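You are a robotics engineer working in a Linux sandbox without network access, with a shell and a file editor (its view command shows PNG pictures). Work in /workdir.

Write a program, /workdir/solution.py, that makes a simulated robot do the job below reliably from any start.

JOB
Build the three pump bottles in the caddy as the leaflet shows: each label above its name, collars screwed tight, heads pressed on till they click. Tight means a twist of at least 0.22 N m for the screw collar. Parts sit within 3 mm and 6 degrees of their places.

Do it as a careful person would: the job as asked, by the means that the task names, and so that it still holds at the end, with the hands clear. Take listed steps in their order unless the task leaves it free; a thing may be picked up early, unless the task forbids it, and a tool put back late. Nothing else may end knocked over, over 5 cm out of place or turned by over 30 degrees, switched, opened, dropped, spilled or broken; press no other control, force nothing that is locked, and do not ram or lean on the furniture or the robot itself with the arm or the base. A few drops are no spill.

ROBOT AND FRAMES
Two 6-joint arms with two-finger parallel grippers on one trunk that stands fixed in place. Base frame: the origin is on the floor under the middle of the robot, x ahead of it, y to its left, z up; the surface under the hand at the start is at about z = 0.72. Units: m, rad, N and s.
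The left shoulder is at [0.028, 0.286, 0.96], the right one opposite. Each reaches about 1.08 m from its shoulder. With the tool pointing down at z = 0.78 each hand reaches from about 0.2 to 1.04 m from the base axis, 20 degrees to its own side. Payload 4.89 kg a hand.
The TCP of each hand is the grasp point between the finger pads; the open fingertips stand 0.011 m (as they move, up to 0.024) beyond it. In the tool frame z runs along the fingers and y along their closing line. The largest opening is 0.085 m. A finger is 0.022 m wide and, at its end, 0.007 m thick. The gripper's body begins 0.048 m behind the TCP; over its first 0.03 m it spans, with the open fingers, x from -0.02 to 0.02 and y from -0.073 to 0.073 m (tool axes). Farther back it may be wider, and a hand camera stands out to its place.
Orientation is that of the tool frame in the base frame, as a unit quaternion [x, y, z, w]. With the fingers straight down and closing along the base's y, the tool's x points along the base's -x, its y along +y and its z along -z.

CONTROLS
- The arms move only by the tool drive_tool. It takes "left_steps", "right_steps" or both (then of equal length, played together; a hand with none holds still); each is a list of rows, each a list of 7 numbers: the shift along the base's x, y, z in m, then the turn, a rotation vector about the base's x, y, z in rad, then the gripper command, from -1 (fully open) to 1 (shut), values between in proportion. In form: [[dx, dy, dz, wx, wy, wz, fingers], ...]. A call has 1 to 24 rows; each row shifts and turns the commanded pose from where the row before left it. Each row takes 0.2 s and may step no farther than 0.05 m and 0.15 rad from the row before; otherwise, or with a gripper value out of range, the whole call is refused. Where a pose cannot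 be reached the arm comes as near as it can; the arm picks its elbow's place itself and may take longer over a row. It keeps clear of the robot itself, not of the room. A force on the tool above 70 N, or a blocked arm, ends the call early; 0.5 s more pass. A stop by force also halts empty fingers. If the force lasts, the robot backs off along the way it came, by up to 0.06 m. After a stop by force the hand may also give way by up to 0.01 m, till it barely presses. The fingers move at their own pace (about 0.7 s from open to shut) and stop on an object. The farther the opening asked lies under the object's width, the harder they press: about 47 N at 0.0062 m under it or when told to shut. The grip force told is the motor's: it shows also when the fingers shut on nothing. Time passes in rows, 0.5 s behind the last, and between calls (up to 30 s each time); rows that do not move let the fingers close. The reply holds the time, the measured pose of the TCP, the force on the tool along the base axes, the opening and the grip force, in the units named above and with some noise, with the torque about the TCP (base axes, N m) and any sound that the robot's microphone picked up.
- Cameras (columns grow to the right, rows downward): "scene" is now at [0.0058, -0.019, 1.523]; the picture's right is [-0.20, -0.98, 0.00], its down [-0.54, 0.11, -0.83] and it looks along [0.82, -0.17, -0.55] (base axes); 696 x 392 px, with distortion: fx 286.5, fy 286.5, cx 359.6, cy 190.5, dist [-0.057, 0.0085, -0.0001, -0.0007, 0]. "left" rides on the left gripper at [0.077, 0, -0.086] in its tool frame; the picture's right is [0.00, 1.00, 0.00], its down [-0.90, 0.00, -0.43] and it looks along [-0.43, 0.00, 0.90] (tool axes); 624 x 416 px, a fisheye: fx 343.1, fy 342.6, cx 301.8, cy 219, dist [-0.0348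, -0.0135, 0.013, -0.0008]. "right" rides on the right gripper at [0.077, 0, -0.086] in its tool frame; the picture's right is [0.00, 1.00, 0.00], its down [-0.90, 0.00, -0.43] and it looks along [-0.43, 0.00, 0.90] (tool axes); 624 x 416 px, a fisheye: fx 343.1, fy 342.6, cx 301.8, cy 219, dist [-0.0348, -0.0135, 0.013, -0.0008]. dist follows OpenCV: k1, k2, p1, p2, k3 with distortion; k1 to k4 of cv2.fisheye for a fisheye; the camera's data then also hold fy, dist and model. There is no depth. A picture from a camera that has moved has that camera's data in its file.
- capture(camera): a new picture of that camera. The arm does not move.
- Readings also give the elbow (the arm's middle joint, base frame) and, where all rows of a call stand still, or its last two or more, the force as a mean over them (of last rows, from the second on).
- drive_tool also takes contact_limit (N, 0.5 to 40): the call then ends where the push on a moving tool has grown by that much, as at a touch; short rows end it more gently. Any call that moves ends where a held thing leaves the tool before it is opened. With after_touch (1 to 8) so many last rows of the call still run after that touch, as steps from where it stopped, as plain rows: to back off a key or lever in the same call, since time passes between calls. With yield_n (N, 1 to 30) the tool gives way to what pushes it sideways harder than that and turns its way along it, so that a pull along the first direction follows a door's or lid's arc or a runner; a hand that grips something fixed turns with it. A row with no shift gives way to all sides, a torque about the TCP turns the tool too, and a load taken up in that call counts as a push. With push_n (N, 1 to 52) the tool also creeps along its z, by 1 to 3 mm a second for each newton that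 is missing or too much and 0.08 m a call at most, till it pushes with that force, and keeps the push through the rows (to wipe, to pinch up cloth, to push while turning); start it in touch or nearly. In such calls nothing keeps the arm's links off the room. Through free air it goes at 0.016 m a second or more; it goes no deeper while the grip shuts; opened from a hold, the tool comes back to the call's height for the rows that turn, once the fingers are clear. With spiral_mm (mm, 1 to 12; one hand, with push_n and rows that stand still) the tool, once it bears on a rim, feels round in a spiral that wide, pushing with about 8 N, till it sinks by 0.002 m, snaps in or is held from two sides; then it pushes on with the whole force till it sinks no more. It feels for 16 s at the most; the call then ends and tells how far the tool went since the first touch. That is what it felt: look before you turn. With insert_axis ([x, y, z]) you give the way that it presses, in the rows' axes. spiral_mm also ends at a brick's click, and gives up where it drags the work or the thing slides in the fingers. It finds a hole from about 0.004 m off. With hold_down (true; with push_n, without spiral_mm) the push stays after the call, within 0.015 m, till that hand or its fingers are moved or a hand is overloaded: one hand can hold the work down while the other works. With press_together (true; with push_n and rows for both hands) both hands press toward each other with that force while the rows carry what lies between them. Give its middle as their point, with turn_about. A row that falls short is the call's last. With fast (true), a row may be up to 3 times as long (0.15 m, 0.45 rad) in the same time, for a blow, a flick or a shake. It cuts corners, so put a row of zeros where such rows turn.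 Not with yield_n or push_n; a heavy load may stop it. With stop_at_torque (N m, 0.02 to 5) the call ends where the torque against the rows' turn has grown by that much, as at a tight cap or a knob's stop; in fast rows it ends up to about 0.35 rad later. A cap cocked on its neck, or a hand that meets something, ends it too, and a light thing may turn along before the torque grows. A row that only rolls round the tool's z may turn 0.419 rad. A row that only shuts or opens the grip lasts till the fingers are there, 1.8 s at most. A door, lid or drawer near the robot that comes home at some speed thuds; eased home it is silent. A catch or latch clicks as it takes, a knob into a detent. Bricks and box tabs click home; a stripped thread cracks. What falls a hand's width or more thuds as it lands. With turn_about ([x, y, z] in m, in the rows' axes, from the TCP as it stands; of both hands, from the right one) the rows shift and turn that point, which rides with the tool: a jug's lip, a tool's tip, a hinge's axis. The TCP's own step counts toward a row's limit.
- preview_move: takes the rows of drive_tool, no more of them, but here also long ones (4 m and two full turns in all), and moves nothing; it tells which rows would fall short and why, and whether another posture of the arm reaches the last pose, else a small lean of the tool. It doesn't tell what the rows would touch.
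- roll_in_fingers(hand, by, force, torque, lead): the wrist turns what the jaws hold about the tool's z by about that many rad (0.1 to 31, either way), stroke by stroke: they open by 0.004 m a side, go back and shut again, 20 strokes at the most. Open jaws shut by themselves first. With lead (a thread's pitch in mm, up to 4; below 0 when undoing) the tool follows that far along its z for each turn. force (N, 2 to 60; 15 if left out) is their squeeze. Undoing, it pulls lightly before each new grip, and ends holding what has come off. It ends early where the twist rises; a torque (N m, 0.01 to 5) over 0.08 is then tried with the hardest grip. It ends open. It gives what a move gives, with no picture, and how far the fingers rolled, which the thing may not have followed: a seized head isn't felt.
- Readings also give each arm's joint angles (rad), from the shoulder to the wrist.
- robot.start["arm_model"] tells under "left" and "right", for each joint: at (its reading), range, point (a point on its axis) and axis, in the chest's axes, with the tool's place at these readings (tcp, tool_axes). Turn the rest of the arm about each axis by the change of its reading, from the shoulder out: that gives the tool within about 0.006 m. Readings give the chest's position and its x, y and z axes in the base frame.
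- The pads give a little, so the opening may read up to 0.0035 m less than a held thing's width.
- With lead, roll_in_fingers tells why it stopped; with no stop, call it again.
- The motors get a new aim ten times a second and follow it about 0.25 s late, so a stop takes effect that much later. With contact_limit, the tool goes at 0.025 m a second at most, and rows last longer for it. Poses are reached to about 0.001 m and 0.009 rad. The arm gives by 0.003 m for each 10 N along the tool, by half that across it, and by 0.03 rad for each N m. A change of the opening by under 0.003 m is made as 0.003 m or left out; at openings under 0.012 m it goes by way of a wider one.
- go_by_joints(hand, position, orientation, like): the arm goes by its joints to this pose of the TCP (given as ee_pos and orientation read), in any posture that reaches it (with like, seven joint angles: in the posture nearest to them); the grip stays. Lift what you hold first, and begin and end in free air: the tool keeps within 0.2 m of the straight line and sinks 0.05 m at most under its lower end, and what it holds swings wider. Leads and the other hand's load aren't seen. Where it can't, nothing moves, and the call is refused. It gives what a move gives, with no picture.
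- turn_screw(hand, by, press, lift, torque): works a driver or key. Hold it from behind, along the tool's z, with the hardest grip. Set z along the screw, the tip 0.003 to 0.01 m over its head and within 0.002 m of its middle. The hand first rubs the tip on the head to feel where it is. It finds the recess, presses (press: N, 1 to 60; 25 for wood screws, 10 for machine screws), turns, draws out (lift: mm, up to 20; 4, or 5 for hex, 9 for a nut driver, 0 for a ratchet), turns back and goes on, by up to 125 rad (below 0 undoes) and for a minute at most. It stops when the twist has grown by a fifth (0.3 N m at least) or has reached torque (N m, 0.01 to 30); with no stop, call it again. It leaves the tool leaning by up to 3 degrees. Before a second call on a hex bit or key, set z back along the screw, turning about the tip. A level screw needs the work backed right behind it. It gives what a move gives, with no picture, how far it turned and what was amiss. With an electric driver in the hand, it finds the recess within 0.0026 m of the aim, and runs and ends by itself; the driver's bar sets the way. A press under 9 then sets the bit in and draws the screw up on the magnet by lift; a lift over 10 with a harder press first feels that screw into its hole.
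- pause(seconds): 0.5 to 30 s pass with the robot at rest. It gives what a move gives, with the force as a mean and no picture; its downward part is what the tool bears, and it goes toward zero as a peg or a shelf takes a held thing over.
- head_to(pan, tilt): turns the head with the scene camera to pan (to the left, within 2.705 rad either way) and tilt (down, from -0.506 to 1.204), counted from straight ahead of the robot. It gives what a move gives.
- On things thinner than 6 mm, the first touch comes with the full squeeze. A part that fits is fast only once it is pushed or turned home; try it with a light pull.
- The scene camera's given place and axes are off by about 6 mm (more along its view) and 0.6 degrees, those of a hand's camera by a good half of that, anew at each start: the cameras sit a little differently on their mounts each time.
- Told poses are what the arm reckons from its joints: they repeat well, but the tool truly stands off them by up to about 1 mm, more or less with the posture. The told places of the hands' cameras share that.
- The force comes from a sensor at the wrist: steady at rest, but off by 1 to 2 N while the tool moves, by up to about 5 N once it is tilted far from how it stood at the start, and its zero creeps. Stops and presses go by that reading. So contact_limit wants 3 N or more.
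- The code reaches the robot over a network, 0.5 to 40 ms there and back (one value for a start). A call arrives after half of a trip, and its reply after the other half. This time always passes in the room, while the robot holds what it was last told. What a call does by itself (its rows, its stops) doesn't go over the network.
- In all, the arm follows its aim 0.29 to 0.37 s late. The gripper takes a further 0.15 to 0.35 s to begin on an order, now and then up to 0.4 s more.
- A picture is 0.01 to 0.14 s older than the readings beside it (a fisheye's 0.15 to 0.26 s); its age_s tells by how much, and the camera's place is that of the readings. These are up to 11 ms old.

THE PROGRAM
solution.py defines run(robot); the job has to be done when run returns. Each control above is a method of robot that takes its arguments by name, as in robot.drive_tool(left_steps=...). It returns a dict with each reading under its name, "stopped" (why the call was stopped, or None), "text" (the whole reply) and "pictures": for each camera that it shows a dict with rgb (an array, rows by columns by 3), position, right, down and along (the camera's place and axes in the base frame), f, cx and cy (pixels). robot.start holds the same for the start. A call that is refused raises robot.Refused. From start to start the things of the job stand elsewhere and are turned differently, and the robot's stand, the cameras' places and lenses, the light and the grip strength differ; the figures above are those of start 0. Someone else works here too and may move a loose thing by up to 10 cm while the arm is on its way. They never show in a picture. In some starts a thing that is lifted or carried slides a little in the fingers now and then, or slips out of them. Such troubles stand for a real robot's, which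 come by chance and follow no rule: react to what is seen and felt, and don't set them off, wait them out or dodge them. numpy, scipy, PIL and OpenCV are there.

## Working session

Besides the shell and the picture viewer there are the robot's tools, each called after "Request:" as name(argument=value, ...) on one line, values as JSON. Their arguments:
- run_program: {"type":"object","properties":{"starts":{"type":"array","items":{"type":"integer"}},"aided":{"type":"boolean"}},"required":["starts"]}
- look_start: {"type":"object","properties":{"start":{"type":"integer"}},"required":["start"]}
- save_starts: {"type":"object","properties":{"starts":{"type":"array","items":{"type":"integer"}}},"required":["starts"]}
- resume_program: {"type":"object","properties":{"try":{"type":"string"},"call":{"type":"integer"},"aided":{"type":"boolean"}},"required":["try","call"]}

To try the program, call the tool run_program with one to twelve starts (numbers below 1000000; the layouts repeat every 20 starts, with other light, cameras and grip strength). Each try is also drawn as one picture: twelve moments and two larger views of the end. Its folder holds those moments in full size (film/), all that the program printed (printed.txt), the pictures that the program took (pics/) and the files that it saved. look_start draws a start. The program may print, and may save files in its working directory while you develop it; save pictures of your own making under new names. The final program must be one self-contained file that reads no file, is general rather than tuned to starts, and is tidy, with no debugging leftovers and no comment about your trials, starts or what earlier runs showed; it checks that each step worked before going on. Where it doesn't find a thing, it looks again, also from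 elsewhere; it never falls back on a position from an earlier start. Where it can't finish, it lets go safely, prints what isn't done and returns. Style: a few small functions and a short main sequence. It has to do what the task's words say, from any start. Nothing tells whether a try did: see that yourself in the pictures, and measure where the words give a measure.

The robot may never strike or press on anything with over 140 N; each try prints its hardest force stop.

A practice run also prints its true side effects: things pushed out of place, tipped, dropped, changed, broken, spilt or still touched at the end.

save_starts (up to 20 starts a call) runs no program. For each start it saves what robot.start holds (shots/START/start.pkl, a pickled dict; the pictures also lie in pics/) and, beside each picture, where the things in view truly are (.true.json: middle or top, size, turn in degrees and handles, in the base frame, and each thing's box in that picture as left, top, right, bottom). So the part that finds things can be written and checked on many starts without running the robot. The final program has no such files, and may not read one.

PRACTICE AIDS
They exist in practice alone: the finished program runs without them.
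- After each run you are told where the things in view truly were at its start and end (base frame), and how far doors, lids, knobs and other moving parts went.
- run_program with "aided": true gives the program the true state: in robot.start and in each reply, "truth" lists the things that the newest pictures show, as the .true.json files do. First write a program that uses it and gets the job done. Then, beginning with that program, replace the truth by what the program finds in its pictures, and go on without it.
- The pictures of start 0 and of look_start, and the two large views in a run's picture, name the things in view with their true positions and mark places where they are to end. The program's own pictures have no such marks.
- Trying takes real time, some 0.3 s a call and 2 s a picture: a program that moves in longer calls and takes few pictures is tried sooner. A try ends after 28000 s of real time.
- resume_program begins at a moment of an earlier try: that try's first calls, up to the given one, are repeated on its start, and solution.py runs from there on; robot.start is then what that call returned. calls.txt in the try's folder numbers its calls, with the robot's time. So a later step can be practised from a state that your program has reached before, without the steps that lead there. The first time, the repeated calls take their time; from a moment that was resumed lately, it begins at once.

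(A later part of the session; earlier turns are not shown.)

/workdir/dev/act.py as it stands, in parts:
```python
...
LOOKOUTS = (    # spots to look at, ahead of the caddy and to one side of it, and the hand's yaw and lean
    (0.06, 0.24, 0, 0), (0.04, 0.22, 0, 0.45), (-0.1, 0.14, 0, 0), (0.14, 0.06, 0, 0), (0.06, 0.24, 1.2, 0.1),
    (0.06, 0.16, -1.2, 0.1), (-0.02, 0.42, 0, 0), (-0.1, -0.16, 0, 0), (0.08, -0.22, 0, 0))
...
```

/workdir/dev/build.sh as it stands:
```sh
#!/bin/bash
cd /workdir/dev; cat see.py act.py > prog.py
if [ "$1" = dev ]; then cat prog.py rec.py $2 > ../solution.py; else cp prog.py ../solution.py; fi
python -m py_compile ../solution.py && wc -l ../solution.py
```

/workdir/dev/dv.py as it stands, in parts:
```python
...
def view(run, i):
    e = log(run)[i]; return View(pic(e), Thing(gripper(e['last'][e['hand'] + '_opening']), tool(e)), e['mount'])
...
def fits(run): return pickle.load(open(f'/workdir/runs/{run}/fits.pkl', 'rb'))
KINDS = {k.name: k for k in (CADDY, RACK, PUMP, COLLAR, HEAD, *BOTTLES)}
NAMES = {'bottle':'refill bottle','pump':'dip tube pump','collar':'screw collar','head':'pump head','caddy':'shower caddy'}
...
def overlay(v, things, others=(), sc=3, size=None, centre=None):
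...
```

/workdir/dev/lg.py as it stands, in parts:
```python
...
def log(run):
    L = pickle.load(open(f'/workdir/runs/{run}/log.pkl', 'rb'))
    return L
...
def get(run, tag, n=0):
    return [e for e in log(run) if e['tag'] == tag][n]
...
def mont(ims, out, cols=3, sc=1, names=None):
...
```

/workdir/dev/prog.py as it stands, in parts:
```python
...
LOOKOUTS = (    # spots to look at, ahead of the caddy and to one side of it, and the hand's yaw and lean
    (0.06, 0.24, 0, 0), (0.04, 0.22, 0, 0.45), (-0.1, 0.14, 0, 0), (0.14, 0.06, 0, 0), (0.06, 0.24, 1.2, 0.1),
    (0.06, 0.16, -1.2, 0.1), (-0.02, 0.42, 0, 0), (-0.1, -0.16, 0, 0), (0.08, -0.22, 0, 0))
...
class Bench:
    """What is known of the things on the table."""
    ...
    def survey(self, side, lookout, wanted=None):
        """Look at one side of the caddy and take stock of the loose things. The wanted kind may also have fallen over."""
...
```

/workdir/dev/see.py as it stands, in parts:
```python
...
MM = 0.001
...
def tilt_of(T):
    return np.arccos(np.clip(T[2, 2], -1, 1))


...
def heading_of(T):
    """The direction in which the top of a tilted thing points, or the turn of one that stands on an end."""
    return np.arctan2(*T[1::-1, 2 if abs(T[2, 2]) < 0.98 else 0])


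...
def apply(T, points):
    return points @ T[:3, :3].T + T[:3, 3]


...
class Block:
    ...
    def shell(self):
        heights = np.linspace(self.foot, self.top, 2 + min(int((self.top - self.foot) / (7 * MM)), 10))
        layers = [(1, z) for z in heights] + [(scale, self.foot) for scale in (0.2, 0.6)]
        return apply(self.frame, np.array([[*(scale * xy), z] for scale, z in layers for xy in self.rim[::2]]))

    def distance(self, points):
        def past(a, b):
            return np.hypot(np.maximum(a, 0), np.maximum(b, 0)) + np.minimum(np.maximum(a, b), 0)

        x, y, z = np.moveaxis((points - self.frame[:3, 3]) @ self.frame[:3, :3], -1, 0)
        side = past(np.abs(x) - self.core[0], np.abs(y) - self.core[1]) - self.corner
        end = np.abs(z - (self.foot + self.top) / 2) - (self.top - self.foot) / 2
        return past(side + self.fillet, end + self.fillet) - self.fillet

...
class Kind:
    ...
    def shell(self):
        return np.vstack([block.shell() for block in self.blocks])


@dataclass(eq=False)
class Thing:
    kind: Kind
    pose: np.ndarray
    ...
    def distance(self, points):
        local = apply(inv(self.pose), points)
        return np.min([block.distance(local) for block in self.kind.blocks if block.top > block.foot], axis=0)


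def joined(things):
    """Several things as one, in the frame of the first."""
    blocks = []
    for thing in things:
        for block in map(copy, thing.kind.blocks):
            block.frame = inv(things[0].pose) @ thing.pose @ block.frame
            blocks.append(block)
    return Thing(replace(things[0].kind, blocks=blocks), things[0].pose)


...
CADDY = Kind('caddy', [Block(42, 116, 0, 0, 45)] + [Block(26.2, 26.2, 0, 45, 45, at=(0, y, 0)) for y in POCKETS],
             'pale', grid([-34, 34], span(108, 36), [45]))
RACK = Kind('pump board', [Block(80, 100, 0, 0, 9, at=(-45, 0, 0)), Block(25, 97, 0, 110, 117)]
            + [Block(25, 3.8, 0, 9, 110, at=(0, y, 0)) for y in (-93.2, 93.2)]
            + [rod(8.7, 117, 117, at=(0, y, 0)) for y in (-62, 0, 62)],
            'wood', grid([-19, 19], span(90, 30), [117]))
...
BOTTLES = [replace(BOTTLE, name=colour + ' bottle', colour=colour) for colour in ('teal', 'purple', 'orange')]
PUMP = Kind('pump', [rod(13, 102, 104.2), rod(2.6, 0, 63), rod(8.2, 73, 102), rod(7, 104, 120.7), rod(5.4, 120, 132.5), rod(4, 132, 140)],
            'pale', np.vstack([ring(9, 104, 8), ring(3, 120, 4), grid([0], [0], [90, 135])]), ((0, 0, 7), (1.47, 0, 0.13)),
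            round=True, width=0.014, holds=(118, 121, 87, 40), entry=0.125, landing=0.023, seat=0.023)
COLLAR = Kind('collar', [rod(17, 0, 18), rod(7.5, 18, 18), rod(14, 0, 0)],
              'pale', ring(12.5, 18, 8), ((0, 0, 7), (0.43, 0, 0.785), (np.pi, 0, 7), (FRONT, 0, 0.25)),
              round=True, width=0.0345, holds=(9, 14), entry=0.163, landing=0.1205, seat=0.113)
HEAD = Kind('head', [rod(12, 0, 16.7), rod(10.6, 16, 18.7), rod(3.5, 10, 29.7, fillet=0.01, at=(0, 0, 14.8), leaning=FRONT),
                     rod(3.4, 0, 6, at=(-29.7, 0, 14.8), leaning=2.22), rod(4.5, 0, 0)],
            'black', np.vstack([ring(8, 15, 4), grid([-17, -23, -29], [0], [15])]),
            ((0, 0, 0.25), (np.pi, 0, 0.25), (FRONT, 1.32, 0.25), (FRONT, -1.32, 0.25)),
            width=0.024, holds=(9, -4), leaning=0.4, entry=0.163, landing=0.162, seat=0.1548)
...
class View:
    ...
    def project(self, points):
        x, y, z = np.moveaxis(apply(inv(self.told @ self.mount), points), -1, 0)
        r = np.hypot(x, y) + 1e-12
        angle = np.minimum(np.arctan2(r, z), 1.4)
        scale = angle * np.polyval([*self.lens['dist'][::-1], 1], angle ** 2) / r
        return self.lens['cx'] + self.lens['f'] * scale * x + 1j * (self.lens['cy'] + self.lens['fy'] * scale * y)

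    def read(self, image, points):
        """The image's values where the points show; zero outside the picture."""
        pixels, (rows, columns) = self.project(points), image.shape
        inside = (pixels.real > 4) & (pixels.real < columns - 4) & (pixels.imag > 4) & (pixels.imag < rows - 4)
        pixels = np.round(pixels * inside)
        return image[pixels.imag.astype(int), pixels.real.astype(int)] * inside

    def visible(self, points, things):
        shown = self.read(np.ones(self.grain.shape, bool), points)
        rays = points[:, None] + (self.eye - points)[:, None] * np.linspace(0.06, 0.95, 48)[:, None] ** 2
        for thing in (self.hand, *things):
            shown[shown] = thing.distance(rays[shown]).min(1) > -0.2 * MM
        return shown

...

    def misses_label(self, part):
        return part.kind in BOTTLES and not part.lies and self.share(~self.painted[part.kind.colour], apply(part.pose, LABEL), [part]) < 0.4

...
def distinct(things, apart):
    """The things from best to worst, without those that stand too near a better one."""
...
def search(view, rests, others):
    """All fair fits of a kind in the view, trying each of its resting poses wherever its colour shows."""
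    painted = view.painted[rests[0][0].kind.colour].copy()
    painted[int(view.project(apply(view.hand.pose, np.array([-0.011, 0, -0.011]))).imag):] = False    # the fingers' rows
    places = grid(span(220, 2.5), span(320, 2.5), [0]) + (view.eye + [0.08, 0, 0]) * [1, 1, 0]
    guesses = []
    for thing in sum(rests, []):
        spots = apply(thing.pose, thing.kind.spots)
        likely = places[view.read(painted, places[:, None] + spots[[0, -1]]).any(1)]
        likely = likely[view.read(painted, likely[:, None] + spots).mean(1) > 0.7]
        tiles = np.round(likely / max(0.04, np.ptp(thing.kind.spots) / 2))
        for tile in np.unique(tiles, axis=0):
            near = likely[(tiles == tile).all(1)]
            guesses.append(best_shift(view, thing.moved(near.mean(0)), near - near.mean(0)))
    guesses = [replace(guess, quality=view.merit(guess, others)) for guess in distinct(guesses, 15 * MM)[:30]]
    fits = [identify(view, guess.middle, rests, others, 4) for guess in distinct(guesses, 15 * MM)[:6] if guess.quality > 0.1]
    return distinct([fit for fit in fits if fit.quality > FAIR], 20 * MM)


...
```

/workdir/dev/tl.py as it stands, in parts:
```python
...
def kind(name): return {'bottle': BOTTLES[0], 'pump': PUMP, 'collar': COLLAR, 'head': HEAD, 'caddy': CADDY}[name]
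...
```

View /workdir/pics/m.png

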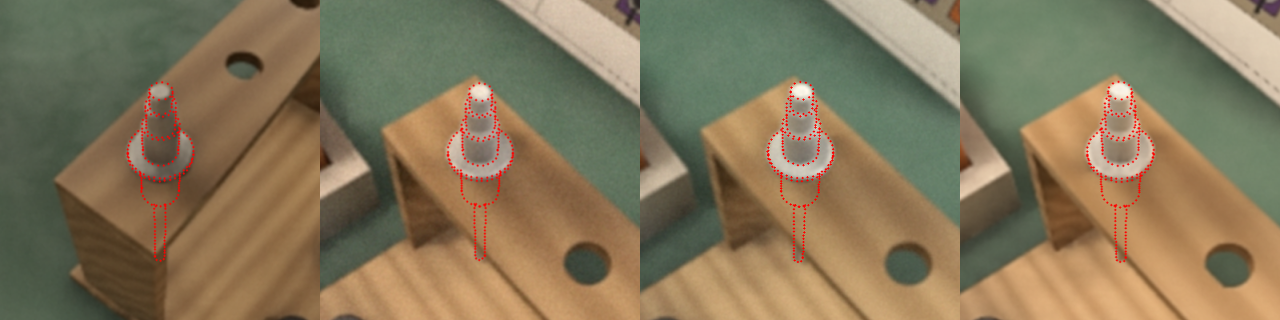

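```bash
cd /workdir/dev; export OMP_NUM_THREADS=1 OPENBLAS_NUM_THREADS=1; python - <<'E'
from dv import *
from collections import Counter
print(Counter(e['tag'] for e in log('020_start2')))
e=log('020_start2')[10]; print(e['tag'], [ (t['name'],t.get('centre'),t.get('yaw'),t.get('tilt')) for t in e['truth']])
print(fits('020_start2')[1][1])
E
cat lg.py | head -40; for s in 1 4 7 8 10; do echo == $s; cat ../runs/021_start$s/out.txt | grep -v "^drop"; done
```

```text
Counter({'bring/put/aim': 25, 'bring/pick': 24, 'bring/find/survey/look_at': 12, 'bring/find/look_at': 12, 'bring/inspect/look_at': 12, 'get_ready/look_at': 8, 'tighten/stand_over': 3, 'tighten/inspect/look_at': 3, 'press/stand_over': 3, 'point_spout/inspect/look_at': 3, 'get_ready/find_caddy/look_at': 1, 'get_ready/survey/look_at': 1})
bring/find/survey/look_at [('shower caddy', [0.689, -0.129, 0.742], -89.0, 0), ('refill bottle', [0.741, 0.043, 0.785], -93.0, 0), ('dip tube pump', [0.755, -0.314, 0.805], -90.0, 0), ('refill bottle', [0.749, 0.187, 0.785], -93.0, 0), ('dip tube pump', [0.755, -0.376, 0.805], -90.0, 0), ('refill bottle', [0.745, 0.115, 0.785], -93.0, 0), ('dip tube pump', [0.755, -0.438, 0.805], -90.0, 0), ('screw collar', [0.654, 0.182, 0.738], -93.0, 0), ('pump head', [0.658, -0.314, 0.739], -90.0, 0), ('screw collar', [0.65, 0.121, 0.738], -93.0, 0), ('pump head', [0.658, -0.376, 0.739], -90.0, 0), ('screw collar', [0.646, 0.059, 0.738], -93.0, 0), ('pump head', [0.658, -0.438, 0.739], -90.0, 0), ('bottle board', [0.7, 0.118, 0.724], -93.0, 0), ('pump board', [0.71, -0.376, 0.778], -90.0, 0), ('shower set leaflet', [1.016, -0.08, 0.853], -91.0, 0)]
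{'call': 42, 'step': 'bring', 'args': [0, 'teal bottle'], 'mounts': [array([[ 1.  , -0.01, -0.  ,  0.  ],
       [ 0.01,  1.  ,  0.  ,  0.  ],
       [ 0.  , -0.  ,  1.  , -0.  ],
       [ 0.  ,  0.  ,  0.  ,  1.  ]]), array([[ 1.,  0., -0.,  0.],
       [-0.,  1., -0.,  0.],
       [ 0.,  0.,  1., -0.],
       [ 0.,  0.,  0.,  1.]])], 'caddy': array([[ 1.  , -0.01,  0.  ,  0.69],
       [ 0.01,  1.  ,  0.  , -0.13],
       [ 0.  ,  0.  ,  1.  ,  0.72],
       [ 0.  ,  0.  ,  0.  ,  1.  ]]), 'play': [array([[1., 0., 0., 0.],
       [0., 1., 0., 0.],
       [0., 0., 1., 0.],
       [0., 0., 0., 1.]]), array([[1., 0., 0., 0.],
       [0., 1., 0., 0.],
       [0., 0., 1., 0.],
       [0., 0., 0., 1.]]), array([[1., 0., 0., 0.],
       [0., 1., 0., 0.],
       [0., 0., 1., 0.],
       [0., 0., 0., 1.]])], 'built': [[], [], []]}
import pickle, cv2, numpy as np, glob, os, functools
@functools.lru_cache(20)
def log(run):
    L = pickle.load(open(f'/workdir/runs/{run}/log.pkl', 'rb'))
    return L
def pic(e):
    p = dict(e['pic']); p['rgb'] = cv2.imdecode(p['png'], 1); return p
def get(run, tag, n=0):
    return [e for e in log(run) if e['tag'] == tag][n]
RUNS = ['011_start0'] + [os.path.basename(d) for d in sorted(glob.glob('/workdir/runs/012_*'), key=lambda s: int(s.split('start')[1]))]
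def mont(ims, out, cols=3, sc=1, names=None):
    ims = [cv2.resize(np.ascontiguousarray(i if i.ndim == 3 else np.dstack([i] * 3)), None, fx=sc, fy=sc, interpolation=cv2.INTER_CUBIC) for i in ims]
    H = max(i.shape[0] for i in ims); W = max(i.shape[1] for i in ims)
    M = np.zeros((H * ((len(ims) + cols - 1) // cols), W * cols, 3), np.uint8)
    for k, i in enumerate(ims):
        i = np.clip(i, 0, 255).astype(np.uint8).copy()
        if names: cv2.putText(i, str(names[k]), (3, 12), 0, 0.42, (255, 255, 0), 1)
        M[k // cols * H:k // cols * H + i.shape[0], k % cols * W:k % cols * W + i.shape[1]] = i
    cv2.imwrite(out, M[..., ::-1])
if __name__ == '__main__':
    import sys
    run, sc, cols = sys.argv[1], float(sys.argv[2]), int(sys.argv[3])
    ims, names = [], []
    for t in sys.argv[4:]:
        r = run
        if '/' in t: r, t = t.split('/')
        t, n = (t.split(':') + ['0'])[:2]
        e = get(r, t, int(n)); im = pic(e)['rgb']
        ims.append(im[::-1, ::-1] if im.shape[1] == 624 else im); names.append(r[4:] + ' ' + t)
    mont(ims, '/workdir/pics/m.png', cols, sc, names)
== 1
trouble collar the collar is not where it was
trouble head the fingers do not get down round the head
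trouble head the fingers do not get down round the head
refill bottle [0.74, 0.093, 0.788] -90.0 0
dip tube pump [0.707, -0.129, 0.736] -76.0 80
refill bottle [0.741, 0.02, 0.788] -90.0 0
dip tube pump [0.805, -0.226, 0.805] -90.0 0
refill bottle [0.751, 0.406, 0.749] 87.0 95
dip tube pump [0.753, -0.199, 0.738] 89.0 84
screw collar [0.596, 0.283, 0.729] -171.0 0
pump head [0.704, -0.161, 0.739] -83.0 0
screw collar [0.706, 0.262, 0.738] -93.0 0
pump head [0.708, -0.228, 0.739] -91.0 0
screw collar [0.779, 0.217, 0.738] -94.0 0
pump head [0.48, -0.01, 0.729] 51.0 180
caddy [0.739 0.021 0.72 ]
== 4
trouble head stopped in row 11 (right hand): the held thing left the tool; the commanded pose is now the measured one
refill bottle [0.742, -0.058, 0.788] -92.0 0
dip tube pump [0.805, -0.314, 0.805] -90.0 0
refill bottle [0.738, -0.132, 0.788] -92.0 0
dip tube pump [0.805, -0.376, 0.805] -90.0 0
refill bottle [0.821, -0.007, 0.751] 90.0 97
dip tube pump [0.631, -0.636, 0.73] 95.0 84
screw collar [0.653, 0.031, 0.729] 17.0 0
pump head [0.713, -0.316, 0.739] -100.0 0
screw collar [0.76, 0.125, 0.747] -141.0 90
pump head [0.81, -0.421, 0.738] -31.0 90
screw collar [0.203, -1.446, 0.018] 109.0 90
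pump head [0.804, -0.445, 0.738] 12.0 90
caddy [ 0.738 -0.133  0.72 ]
== 7
trouble pump the pump is not where it was
trouble head the head is not where it was
trouble head the head is not where it was
trouble head the head is not where it was
refill bottle [0.69, 0.094, 0.788] -90.0 0
dip tube pump [0.879, -0.163, 0.73] 140.0 84
refill bottle [0.69, 0.021, 0.788] -90.0 0
dip tube pump [0.73, -0.26, 0.805] -76.0 0
refill bottle [0.801, 0.214, 0.752] 171.0 98
dip tube pump [0.735, -0.321, 0.805] -85.0 0
screw collar [0.753, 0.25, 0.738] -115.0 180
pump head [0.629, -0.204, 0.739] -86.0 0
screw collar [0.663, 0.281, 0.738] -99.0 0
pump head [0.633, -0.266, 0.739] -86.0 0
screw collar [0.489, 0.216, 0.729] -98.0 0
pump head [0.637, -0.328, 0.739] -86.0 0
caddy [0.689 0.02  0.72 ]
== 8
refill bottle [0.739, -0.059, 0.788] -89.0 0
dip tube pump [0.805, -0.314, 0.805] -90.0 0
refill bottle [0.74, -0.133, 0.788] -89.0 0
dip tube pump [0.805, -0.376, 0.805] -90.0 0
refill bottle [0.814, -0.005, 0.751] 55.0 86
dip tube pump [0.638, -0.402, 0.731] -102.0 83
screw collar [0.579, -0.107, 0.729] 8.0 180
pump head [0.756, -0.195, 0.753] -95.0 90
screw collar [0.81, 0.084, 0.738] -84.0 180
pump head [0.711, -0.377, 0.739] -107.0 0
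screw collar [0.619, 0.115, 0.729] -116.0 0
pump head [0.789, -0.449, 0.738] -114.0 180
caddy [ 0.741 -0.133  0.72 ]
== 10
trouble head the head is not where it was
refill bottle [0.69, 0.048, 0.788] -91.0 0
dip tube pump [0.588, -0.242, 0.731] -92.0 83
refill bottle [0.688, -0.025, 0.788] -91.0 0
dip tube pump [0.755, -0.276, 0.805] -90.0 0
refill bottle [0.672, 0.391, 0.745] 136.0 90
dip tube pump [0.651, -0.106, 0.773] 92.0 94
screw collar [0.547, 0.379, 0.729] -79.0 0
pump head [0.722, -0.248, 0.738] -94.0 180
screw collar [0.559, 0.195, 0.729] -70.0 180
pump head [0.669, -0.335, 0.739] -77.0 0
screw collar [0.626, 0.143, 0.747] -174.0 90
pump head [0.704, -0.166, 0.744] 90.0 90
caddy [ 0.688 -0.026  0.72 ]
```

```bash
cd /workdir/dev; export OMP_NUM_THREADS=1 OPENBLAS_NUM_THREADS=1; cat > fk.py <<'E'
from dv import *
import glob, os
class Fake:
    start = {}
    class Refused(Exception): pass
def bench_at(run, i):
    e = log(run)[i]; S = fits(run)[1]
    st = [s for s in S if s['call'] <= e['call']][-1]
    if st['caddy'] is None: st = S[1]
    b = Bench(Fake()); b.caddy = Thing(CADDY, st['caddy']); b.play = list(st['play']); b.built = [[KINDS[k] for k in ks] for ks in st['built']]
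    return b, st
def tname(kind): return {'pump board': 'pump board'}.get(kind.name) or NAMES[kind.name.split()[-1]]
def centre(t): return (t.shell.min(0) + t.shell.max(0)) / 2
def nearest(e, t):
    c = [x for x in e['truth'] if x.get('name') == tname(t.kind) and 'centre' in x]
    if not c: return None, 9
    x = min(c, key=lambda x: norm((np.array(x['centre']) - centre(t))[:2]))
    return x, norm((np.array(x['centre']) - centre(t))[:2])
def show(t): return '%s %s head %.0f tilt %.0f q %.2f' % (t.kind.name, (centre(t) * 1e3).round(), np.degrees(heading_of(t.pose)), np.degrees(tilt_of(t.pose)), t.quality)
E
cat > t6.py <<'E'
from fk import *
runs = [os.path.basename(d) for d in sorted(glob.glob('/workdir/runs/020_*'))][int(sys.argv[1])::2]
for run in runs:
    for i, e in enumerate(log(run)):
        if not e['tag'].endswith('survey/look_at'): continue
        b, st = bench_at(run, i); v = view(run, i); b.look_at = lambda *a: v
        side = 1 if e['hand'] == 'left' else -1
        wanted = KINDS[st['args'][1]] if st['step'] == 'bring' and e['tag'].startswith('bring') else None
        t0 = time.time(); b.survey(side, LOOKOUTS[0], wanted); dt = time.time() - t0
        bad = [t for t in b.loose if nearest(e, t)[1] > 0.012 or abs(np.degrees(tilt_of(t.pose)) - (nearest(e, t)[0].get('tilt') or 0)) > 10]
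        exp = {k: (1 if k in BOTTLES or k is RACK else 3) - sum(k in ks for ks in b.built) for k in ((*BOTTLES, COLLAR) if side > 0 else (RACK, PUMP, HEAD))}
        miss = {k.name: n - sum(t.kind is k and t not in bad for t in b.loose) for k, n in exp.items()}
        print(run[4:], i, wanted and wanted.name, '%.0fs' % dt, 'minq %.2f' % min([t.quality for t in b.loose] or [0]), 'MISS' if any(miss.values()) else '', {k: n for k, n in miss.items() if n} or '', 'FALSE' if bad else '', [show(t) for t in bad] or '', flush=True)
E
(python t6.py 0 > /tmp/a0.txt 2>&1 & python t6.py 1 > /tmp/a1.txt 2>&1; wait); cat /tmp/a0.txt /tmp/a1.txt | wc -l; cat /tmp/a0.txt /tmp/a1.txt | grep -E "MISS|FALSE|Error" | cut -c1-220; head -13 /tmp/a0.txt
```

```text
Still running in the background as job /tmp/bash_jobs.1000/e502e831b412 (pid 6272).
```

```bash
cat /tmp/a0.txt /tmp/a1.txt | wc -l; cat /tmp/a0.txt /tmp/a1.txt | grep -E "MISS|FALSE|Error" | cut -c1-220; head -13 /tmp/a0.txt
```

```text
79
start11 9 None 14s minq 0.59 MISS {'pump': 1}  
start11 25 orange bottle 11s minq 0.46 MISS {'collar': 1} FALSE ['pump [641. 166. 802.] head 0 tilt 0 q 0.46']
start14 24 orange bottle 11s minq 0.46 MISS {'collar': 1} FALSE ['pump [702. 214. 800.] head 0 tilt 0 q 0.46']
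start14 46 pump 30s minq 0.63 MISS {'pump board': 1, 'pump': 1}  
start18 50 pump 26s minq 0.68 MISS {'pump': 1}  
start18 51 pump 27s minq 0.67 MISS {'pump board': 1, 'pump': 1}  
start13 9 None 13s minq 0.61 MISS {'pump': 1}  
start13 10 teal bottle 16s minq 0.47   FALSE ['pump [701. 165. 802.] head 0 tilt 0 q 0.47']
start13 17 purple bottle 14s minq 0.47   FALSE ['pump [700. 165. 801.] head 0 tilt 0 q 0.47']
start13 32 pump 28s minq 0.64 MISS {'pump': 1}  
start13 39 pump 33s minq 0.64 MISS {'pump': 1}  
start2 10 teal bottle 12s minq 0.48 MISS {'collar': 1} FALSE ['pump [642. 120. 800.] head 0 tilt 0 q 0.48']
start11 9 None 14s minq 0.59 MISS {'pump': 1}  
start11 10 teal bottle 15s minq 0.65    
start11 18 purple bottle 15s minq 0.62    
start11 25 orange bottle 11s minq 0.46 MISS {'collar': 1} FALSE ['pump [641. 166. 802.] head 0 tilt 0 q 0.46']
start11 32 pump 15s minq 0.60    
start11 39 pump 18s minq 0.60    
start11 46 pump 18s minq 0.60    
start11 53 collar 13s minq 0.75    
start11 63 collar 14s minq 0.80    
start11 72 collar 12s minq 0.77    
start11 77 collar 13s minq 0.80    
start11 86 head 19s minq 0.67    
start11 95 head 18s minq 0.65    
```

```bash
cd /workdir/dev; sed -n 200,222p see_020.py; sed -n 330,380p see_020.py; grep -n "def survey" -A42 act_020.py
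```

```text
CADDY = Kind('caddy', [Block(42, 116, 0, 0, 45)] + [Block(26.2, 26.2, 0, 45, 45, at=(0, y, 0)) for y in POCKETS],
             'pale', grid([-34, 34], span(108, 36), [45]))
RACK = Kind('pump board', [Block(80, 100, 0, 0, 9, at=(-45, 0, 0)), Block(25, 97, 0, 110, 117)]
            + [Block(25, 3.8, 0, 9, 110, at=(0, y, 0)) for y in (-93.2, 93.2)]
            + [rod(8.7, 117, 117, at=(0, y, 0)) for y in (-62, 0, 62)],
            'wood', grid([-19, 19], span(90, 30), [117]))
BOTTLE = Kind('bottle', [Block(25, 25, 6, 0, 97.3, fillet=5), rod(13.1, 97, 113, fillet=1), rod(12.2, 113, 113), rod(8.8, 113, 113),
                         Block(20.3, 19.3, 0, 25, 25, at=(0, 0, 64), leaning=FRONT)],
              '', ring(24, 95, 4), width=0.05, ledge=0.061, entry=0.045, landing=0.012, seat=0.012)
BOTTLES = [replace(BOTTLE, name=colour + ' bottle', colour=colour) for colour in ('teal', 'purple', 'orange')]
PUMP = Kind('pump', [rod(13, 102, 104.2), rod(2.6, 0, 63), rod(8.2, 73, 102), rod(7, 104, 120.7), rod(5.4, 120, 132.5), rod(4, 132, 140)],
            'pale', np.vstack([ring(9, 104, 8), ring(3, 120, 4), ring(0, 135, 1)]),
            round=True, width=0.014, ledge=0.105, entry=0.125, landing=0.023, seat=0.023)
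COLLAR = Kind('collar', [rod(17, 0, 18), rod(7.5, 18, 18)],
              'pale', ring(12.5, 18, 8), round=True, width=0.0345, ledge=0.0005, entry=0.163, landing=0.1205, seat=0.113)
HEAD = Kind('head', [rod(12, 0, 16.7), rod(10.6, 16, 18.7), rod(3.5, 10, 29.7, fillet=0.01, at=(0, 0, 14.8), leaning=FRONT),
                     rod(3.4, 0, 6, at=(-29.7, 0, 14.8), leaning=2.22)],
            'black', np.vstack([ring(8, 15, 4), grid([-17, -23, -29], [0], [15])]),
            width=0.024, ledge=0.001, entry=0.163, landing=0.162, seat=0.1548)
COLOURS = {  # ranges of hue, saturation and value
    'teal': ((145, 200), (0.33, 1), (0.12, 1)), 'purple': ((250, 325), (0.22, 1), (0.12, 1)),
    'orange': ((10, 40), (0.6, 1), (0.2, 1)), 'wood': ((18, 46), (0.28, 0.62), (0.3, 1)),
    'pale': ((0, 360), (0, 0.33), (0.25, 1)), 'black': ((0, 360), (0, 0.5), (0, 0.42))}
    guesses = [(best_shift(view, Thing(thing.kind, thing.pose @ turn), shifts, others), thing.pose @ turn) for turn in turns]
    guesses.sort(key=lambda guess: -guess[0].quality)
    return max((refine(view, guess, others, doubt, start) for guess, start in guesses[:4]), key=lambda fit: fit.quality)


def identify(view, thing, rests, others, reach):
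    """Fit a thing in each resting pose on its line of sight. An upright pose is preferred."""
    sight, fits = thing.middle - view.eye, []
    for standing, odds in ((True, 1), (False, 0.88)):
        middles = [(rest, Thing(thing.kind, rest).middle) for rest in rests if (tilt_of(rest) < 0.1) == standing]
        turns = [inv(thing.pose) @ pose(view.eye + sight * (m[2] - view.eye[2]) / sight[2] - m) @ rest for rest, m in middles]
        if turns:
            fits.append(track(view, thing, others, grid(span(reach, 1), span(reach, 1), [0]), (4, 4, 5, *[0.01 if standing else 0.1] * 2, 0.15), turns))
            fits[-1].quality *= odds * view.colour_match(fits[-1], others)
    return max(fits, key=lambda fit: fit.quality)


def distinct(things, apart):
    """The things from best to worst, without those that stand too near a better one."""
    kept = []
    for thing in sorted(things, key=lambda thing: -thing.quality):
        if all(norm((thing.middle - other.middle)[:2]) > apart for other in kept):
            kept.append(thing)
    return kept


def search(view, kind, rests, others):
    """All fair fits of a kind in the view, trying each of its resting poses wherever its colour shows."""
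    painted = view.painted(kind.colour)
    painted[int(view.project(apply(view.hand.pose, np.array([-0.011, 0, -0.011]))).imag):] = False    # the fingers' rows
    places = grid(span(220, 2.5), span(320, 2.5), [0]) + (view.eye + [0.08, 0, 0]) * [1, 1, 0]
    guesses = []
    for rest in rests:
        spots = apply(rest, kind.spots)
        likely = places[view.read(painted, places[:, None] + spots[[0, -1]]).any(1)]
        likely = likely[view.read(painted, likely[:, None] + spots).mean(1) > 0.7]
        tiles = np.round(likely / max(0.04, np.ptp(spots) / 2))
        for tile in np.unique(tiles, axis=0):
            near = likely[(tiles == tile).all(1)]
            guesses.append(best_shift(view, Thing(kind, pose(near.mean(0)) @ rest), near - near.mean(0)))
    fits = [identify(view, guess, rests, others, 4) for guess in distinct(guesses, 15 * MM)[:6] if guess.quality > 0.1]
    return distinct([fit for fit in fits if fit.quality > FAIR], 20 * MM)


def calibrate(views, caddy):
    """A camera's true seat on its hand, from views of the caddy from several sides, the last one aslant."""
    corners = grid([-42, 42], [-116, 0, 116], [45])
    doubt = np.array([5 * MM] * 3 + [0.01] * 3 + [20 * MM, 20 * MM, 1 * MM, 0.1])

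    def placed(x):
        return caddy.pose @ pose(x[6:9], (0, 0, x[9]))
233:    def survey(self, side, x, y, yaw, leaning):
234-        """Look at one side of the caddy and take stock of the loose things there."""
235-        spot = apply(self.caddy.pose, np.array([x, side * y, 0]))
236-        view = self.hands_for(spot)[0].look_at(spot, 0.42, side * yaw, leaning)
237-        unseen, self.loose = [thing for thing in self.loose if norm((thing.middle - spot)[:2]) > 0.2], []
238-        for kind in (RACK, *BOTTLES, PUMP, COLLAR, HEAD):
239-            count = (1 if kind in (RACK, *BOTTLES) else 3) - sum(kind in kinds for kinds in self.built)
240-            turns = [up(TABLE) @ spin(angle) for angle in span(0.55, 0.05)] if kind is RACK else rests(kind)
241-            fits = search(view, kind, turns, self.fixed() + self.loose) if count else []
242-            self.loose += distinct(fits + [thing for thing in unseen if thing.kind is kind], 20 * MM)[:count]
243-
244-    def find(self, kind, attempt):
245-        """A loose part of this kind, looked at from close by."""
246-        side = -1 if kind in (PUMP, HEAD) else 1
247-        for x, y, yaw, leaning in LOOKOUTS[attempt // 2:]:
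248-            self.survey(side, x, y, yaw, leaning)
249-            parts = [thing for thing in self.loose if thing.kind is kind]
250-            for part in parts[::-1 if attempt > 2 else 1]:
251-                view = self.hands_for(part.middle)[0].look_at(part.middle, 0.22, side * yaw, max(leaning, 0.3))
252-                seen = identify(view, part, rests(kind), self.around(part), 8)
253-                self.loose.remove(part)
254-                if seen.quality > 0.4:
255-                    return seen
256-        raise Trouble(f'no loose {kind.name} is seen')
257-
258-    def inspect(self, slot, kind, height):
259-        """The part of this kind that stands at this height over a pocket, if it is there."""
260-        part = Thing(kind, self.place(slot, height))
261-        view = self.hands_for(part.middle)[0].look_at(part.middle, 0.2, 0, 0.4)
262-        self.locate(view, slot, [part])
263-        part = Thing(kind, self.place(slot, height))
264-        turns = [spin(angle) for angle in span(0.6 if kind is HEAD else 0 if kind.round else 0.06, 0.03)]
265-        fit = track(view, part, self.fixed(), grid(span(2, 1), span(2, 1), span(8, 1)), (1, 1, 5, 0.02, 0.02, 0.3), turns)
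266-        return fit if fit.quality > FAINT else None
267-
268-    def let_go(self):
269-        for hand in self.hands:
270-            hand.let_go()
271-
272-
273-# ---------------------------------------------------------------- steps
274-
275-def clearance(hand, things):
```

```bash
cd /workdir/dev; export OMP_NUM_THREADS=1 OPENBLAS_NUM_THREADS=1; cat /tmp/a0.txt /tmp/a1.txt | wc -l; cat /tmp/a0.txt /tmp/a1.txt | grep -E "MISS|FALSE|Error" | cut -c1-220 | tail -n +1 | grep -v "start1[134]"; pkill -f t6.py; cat > /tmp/q.py <<'E'
import sys; sys.path.insert(0,'/workdir/dev')
from fk import *
ims=[]
import cProfile, pstats
pr=cProfile.Profile()
for run,i in (('020_start11',9),('020_start13',32),('020_start14',46),('020_start18',51)):
    e=log(run)[i]; b,st=bench_at(run,i); v=view(run,i); b.look_at=lambda *a:v
    pr.enable(); b.survey(-1,LOOKOUTS[0],None); pr.disable()
    print([show(t) for t in b.loose]); print([(t['name'],t['centre']) for t in e['truth'] if t['name'] in('pump board','dip tube pump')])
    ims.append(overlay(v,b.loose,b.loose,sc=1))
mont(ims,'/workdir/pics/m.png',2,1,['']*4)
pstats.Stats(pr).sort_stats('cumtime').print_stats(14)
E
python /tmp/q.py | cut -c1-420
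```

```text
85
start18 50 pump 26s minq 0.68 MISS {'pump': 1}  
start18 51 pump 27s minq 0.67 MISS {'pump board': 1, 'pump': 1}  
start18 52 pump 33s minq 0.62 MISS {'pump': 1}  
start18 53 pump 26s minq 0.65 MISS {'pump': 1}  
start2 10 teal bottle 12s minq 0.48 MISS {'collar': 1} FALSE ['pump [642. 120. 800.] head 0 tilt 0 q 0.48']
start21 24 purple bottle 20s minq 0.48 MISS {'purple bottle': 1}  
['pump board [ 711. -327.  778.] head -0 tilt 0 q 0.63', 'pump [ 756. -327.  804.] head 0 tilt 0 q 0.63', 'pump [ 756. -264.  805.] head -0 tilt 0 q 0.59', 'head [ 658. -264.  736.] head 1 tilt 0 q 0.69', 'head [ 658. -390.  735.] head -1 tilt 0 q 0.66', 'head [ 658. -327.  736.] head -0 tilt 0 q 0.66']
[('dip tube pump', [0.755, -0.264, 0.805]), ('dip tube pump', [0.755, -0.326, 0.805]), ('dip tube pump', [0.755, -0.388, 0.805]), ('pump board', [0.71, -0.326, 0.778])]
['pump board [ 760. -327.  778.] head -0 tilt 0 q 0.69', 'pump [ 805. -327.  805.] head -0 tilt 0 q 0.67', 'pump [ 806. -264.  804.] head 0 tilt 0 q 0.64', 'head [ 708. -327.  737.] head -0 tilt 0 q 0.71', 'head [ 707. -390.  736.] head -1 tilt 0 q 0.70', 'head [ 708. -264.  737.] head 1 tilt 0 q 0.69']
[('dip tube pump', [0.805, -0.264, 0.805]), ('dip tube pump', [0.805, -0.326, 0.805]), ('dip tube pump', [0.805, -0.388, 0.805]), ('pump board', [0.76, -0.326, 0.778])]
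['head [ 712. -341.  734.] head -1 tilt 0 q 0.66', 'head [ 712. -278.  734.] head -0 tilt 0 q 0.65', 'head [ 711. -215.  735.] head 0 tilt 0 q 0.63']
[('dip tube pump', [0.805, -0.214, 0.805]), ('dip tube pump', [0.734, -0.03, 0.813]), ('dip tube pump', [0.735, 0.043, 0.813]), ('pump board', [0.76, -0.276, 0.778])]
['head [ 710. -276.  735.] head -0 tilt 0 q 0.69', 'head [ 709. -213.  735.] head -0 tilt 0 q 0.68', 'head [ 709. -339.  734.] head -1 tilt 0 q 0.67']
[('dip tube pump', [0.739, 0.043, 0.813]), ('dip tube pump', [0.771, -0.156, 0.73]), ('dip tube pump', [0.739, -0.03, 0.813]), ('pump board', [0.76, -0.276, 0.778])]
         21868105 function calls (21868099 primitive calls) in 60.848 seconds

   Ordered by: cumulative time
   List reduced from 240 to 14 due to restriction <14>

   ncalls  tottime  percall  cumtime  percall filename:lineno(function)
        4    0.001    0.000   60.848   15.212 /workdir/dev/prog.py:716(survey)
       19    0.505    0.027   60.770    3.198 /workdir/dev/prog.py:413(search)
     4040    0.158    0.000   48.991    0.012 /workdir/dev/prog.py:313(outline)
     5865    1.706    0.000   40.706    0.007 /workdir/dev/prog.py:294(visible)
       78    0.007    0.000   38.171    0.489 /workdir/dev/prog.py:383(identify)
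       78    0.004    0.000   37.976    0.487 /workdir/dev/prog.py:368(track)
     3190    0.532    0.000   37.855    0.012 /workdir/dev/prog.py:336(best_shift)
    32796    0.218    0.000   37.815    0.001 /workdir/dev/prog.py:202(distance)
   125845   10.713    0.000   33.708    0.000 /workdir/dev/prog.py:114(distance)
   251690   21.892    0.000   21.892    0.000 /workdir/dev/prog.py:115(past)
      216    0.106    0.000   16.192    0.075 /workdir/dev/prog.py:344(refine)
    26560    0.039    0.000    9.735    0.000 /workdir/dev/prog.py:316(<genexpr>)
    22520    1.827    0.000    9.696    0.000 /workdir/dev/prog.py:123(edges)
    37533    2.029    0.000    5.253    0.000 /workdir/dev/prog.py:280(project)
```

View /workdir/pics/m.png

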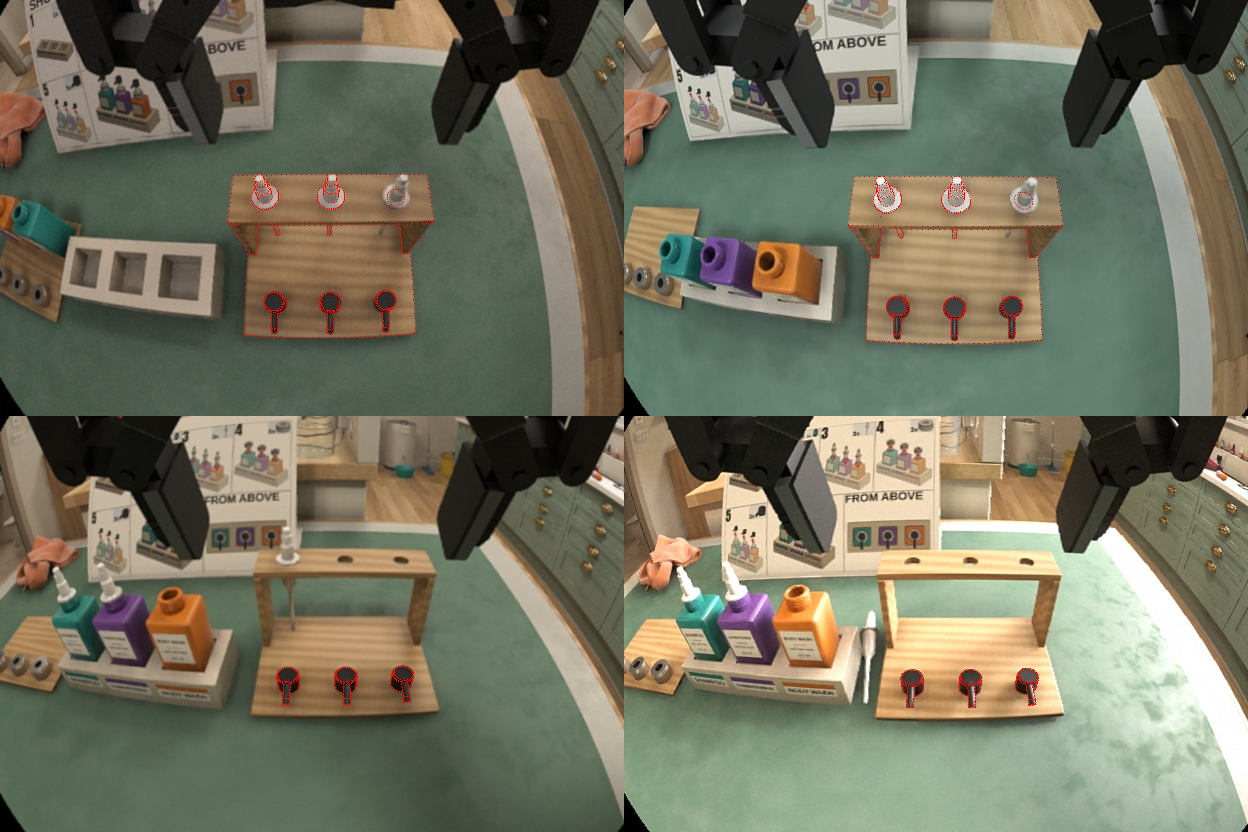

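```bash
cd /workdir/dev; python - <<'E'
s=open('see.py').read()
def rep(a,b):
    global s
    assert s.count(a)==1,(s.count(a),a)
    s=s.replace(a,b)
rep('''        return np.vstack([block.shell() for block in self.blocks])
''','''        return np.vstack([block.shell() for block in self.blocks])

    @cached_property
    def box(self):
        return (self.shell.max(0) + self.shell.min(0)) / 2, np.ptp(self.shell, axis=0) / 2
''')
rep('''    def distance(self, points):
        local = apply(inv(self.pose), points)
        return np.min([block.distance(local) for block in self.kind.blocks if block.top > block.foot], axis=0)
''','''    def touches(self, points, margin):
        """Which of the points come nearer to the thing than the margin."""
        local, (centre, half) = apply(inv(self.pose), points), self.kind.box
        near = (np.abs(local - centre) < half + margin).all(-1)
        if near.any():
            local = local[near]
            near[near] = np.min([block.distance(local) for block in self.kind.blocks if block.top > block.foot], axis=0) < margin
        return near
''')
rep("shown[shown] = thing.distance(rays[shown]).min(1) > -0.2 * MM","shown &= ~thing.touches(rays, -0.2 * MM).any(1)")
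rep("np.ptp(thing.kind.spots) / 2","np.ptp(spots[:, :2]) / 2")
rep('''    def misses_label(self, part):''','''    def outdone(self, fit, rivals):
        """Whether a better fit explains the same patch of colour."""
        def patch(thing):
            return self.project(apply(thing.pose, thing.kind.spots.mean(0)))

        return any(rival.quality > fit.quality and abs(patch(rival) - patch(fit)) < 12
                   for rival in rivals if rival.kind.colour == fit.kind.colour)

    def misses_label(self, part):''')
open('see.py','w').write(s)
s=open('act.py').read()
rep('''    for thing in things:
        near = ((points > thing.shell.min(0) - abs(margin)) & (points < thing.shell.max(0) + abs(margin))).all(1)
        if near.any() and thing.distance(points[near]).min() < margin:
            return False
    return True
''','''    return not any(thing.touches(points, margin).any() for thing in things)
''')
rep("(0.04, 0.22, 0, 0.45)","(0.11, 0.22, 0, 0.45)")
rep('''        unseen, self.loose = [thing for thing in self.loose if norm((thing.middle - spot)[:2]) > 0.2], []
        for kind in (RACK, *BOTTLES, PUMP, COLLAR, HEAD):''','''        unseen = [replace(thing, quality=0) for thing in self.loose if thing.kind is RACK or norm((thing.middle - spot)[:2]) > 0.2]
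        self.loose = []
        for kind in (RACK, *BOTTLES, COLLAR, PUMP, HEAD):''')
rep('''            self.loose += distinct(fits + [thing for thing in unseen if thing.kind is kind], 20 * MM)[:count]
''','''            self.loose = [thing for thing in self.loose if not view.outdone(thing, fits)]
            fits = [fit for fit in fits if not view.outdone(fit, self.loose)] + [thing for thing in unseen if thing.kind is kind]
            self.loose += distinct(fits, 20 * MM)[:count]
''')
open('act.py','w').write(s)
E
./build.sh; export OMP_NUM_THREADS=1 OPENBLAS_NUM_THREADS=1; python /tmp/q.py | cut -c1-420
```

```text
1100 ../solution.py
['pump board [ 711. -327.  778.] head -0 tilt 0 q 0.63', 'pump [ 756. -327.  804.] head 0 tilt 0 q 0.63', 'pump [ 756. -389.  804.] head 0 tilt 0 q 0.60', 'pump [ 756. -264.  805.] head -0 tilt 0 q 0.59', 'head [ 658. -264.  736.] head 1 tilt 0 q 0.69', 'head [ 658. -390.  735.] head -1 tilt 0 q 0.66', 'head [ 658. -327.  736.] head -0 tilt 0 q 0.66']
[('dip tube pump', [0.755, -0.264, 0.805]), ('dip tube pump', [0.755, -0.326, 0.805]), ('dip tube pump', [0.755, -0.388, 0.805]), ('pump board', [0.71, -0.326, 0.778])]
['pump board [ 760. -327.  778.] head -0 tilt 0 q 0.69', 'pump [ 805. -390.  803.] head 0 tilt 0 q 0.68', 'pump [ 805. -327.  805.] head -0 tilt 0 q 0.67', 'pump [ 806. -264.  804.] head 0 tilt 0 q 0.64', 'head [ 708. -327.  737.] head -0 tilt 0 q 0.71', 'head [ 707. -390.  736.] head -1 tilt 0 q 0.70', 'head [ 708. -264.  737.] head 1 tilt 0 q 0.69']
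[('dip tube pump', [0.805, -0.264, 0.805]), ('dip tube pump', [0.805, -0.326, 0.805]), ('dip tube pump', [0.805, -0.388, 0.805]), ('pump board', [0.76, -0.326, 0.778])]
['head [ 712. -341.  734.] head -1 tilt 0 q 0.66', 'head [ 712. -278.  734.] head -0 tilt 0 q 0.65', 'head [ 711. -215.  735.] head 0 tilt 0 q 0.63']
[('dip tube pump', [0.805, -0.214, 0.805]), ('dip tube pump', [0.734, -0.03, 0.813]), ('dip tube pump', [0.735, 0.043, 0.813]), ('pump board', [0.76, -0.276, 0.778])]
['head [ 710. -276.  735.] head -0 tilt 0 q 0.69', 'head [ 709. -213.  735.] head -0 tilt 0 q 0.68', 'head [ 709. -339.  734.] head -1 tilt 0 q 0.67']
[('dip tube pump', [0.739, 0.043, 0.813]), ('dip tube pump', [0.771, -0.156, 0.73]), ('dip tube pump', [0.739, -0.03, 0.813]), ('pump board', [0.76, -0.276, 0.778])]
         20131004 function calls (20130991 primitive calls) in 40.256 seconds

   Ordered by: cumulative time
   List reduced from 243 to 14 due to restriction <14>

   ncalls  tottime  percall  cumtime  percall filename:lineno(function)
        4    0.001    0.000   40.256   10.064 /workdir/dev/prog.py:733(survey)
       19    0.520    0.027   40.175    2.114 /workdir/dev/prog.py:430(search)
     4132    0.147    0.000   29.714    0.007 /workdir/dev/prog.py:330(outline)
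       82    0.007    0.000   24.485    0.299 /workdir/dev/prog.py:400(identify)
       82    0.004    0.000   24.351    0.297 /workdir/dev/prog.py:385(track)
     3278    0.537    0.000   23.761    0.007 /workdir/dev/prog.py:353(best_shift)
     5984    1.306    0.000   19.823    0.003 /workdir/dev/prog.py:303(visible)
    33729    5.047    0.000   17.535    0.001 /workdir/dev/prog.py:206(touches)
      217    0.105    0.000   11.001    0.051 /workdir/dev/prog.py:361(refine)
    27180    0.039    0.000    9.929    0.000 /workdir/dev/prog.py:333(<genexpr>)
    23048    1.858    0.000    9.889    0.000 /workdir/dev/prog.py:123(edges)
   433099    6.524    0.000    6.524    0.000 {method 'reduce' of 'numpy.ufunc' objects}
   158236    5.706    0.000    5.706    0.000 /workdir/dev/prog.py:74(apply)
    35889    0.021    0.000    5.440    0.000 {method 'all' of 'numpy.ndarray' objects}
```

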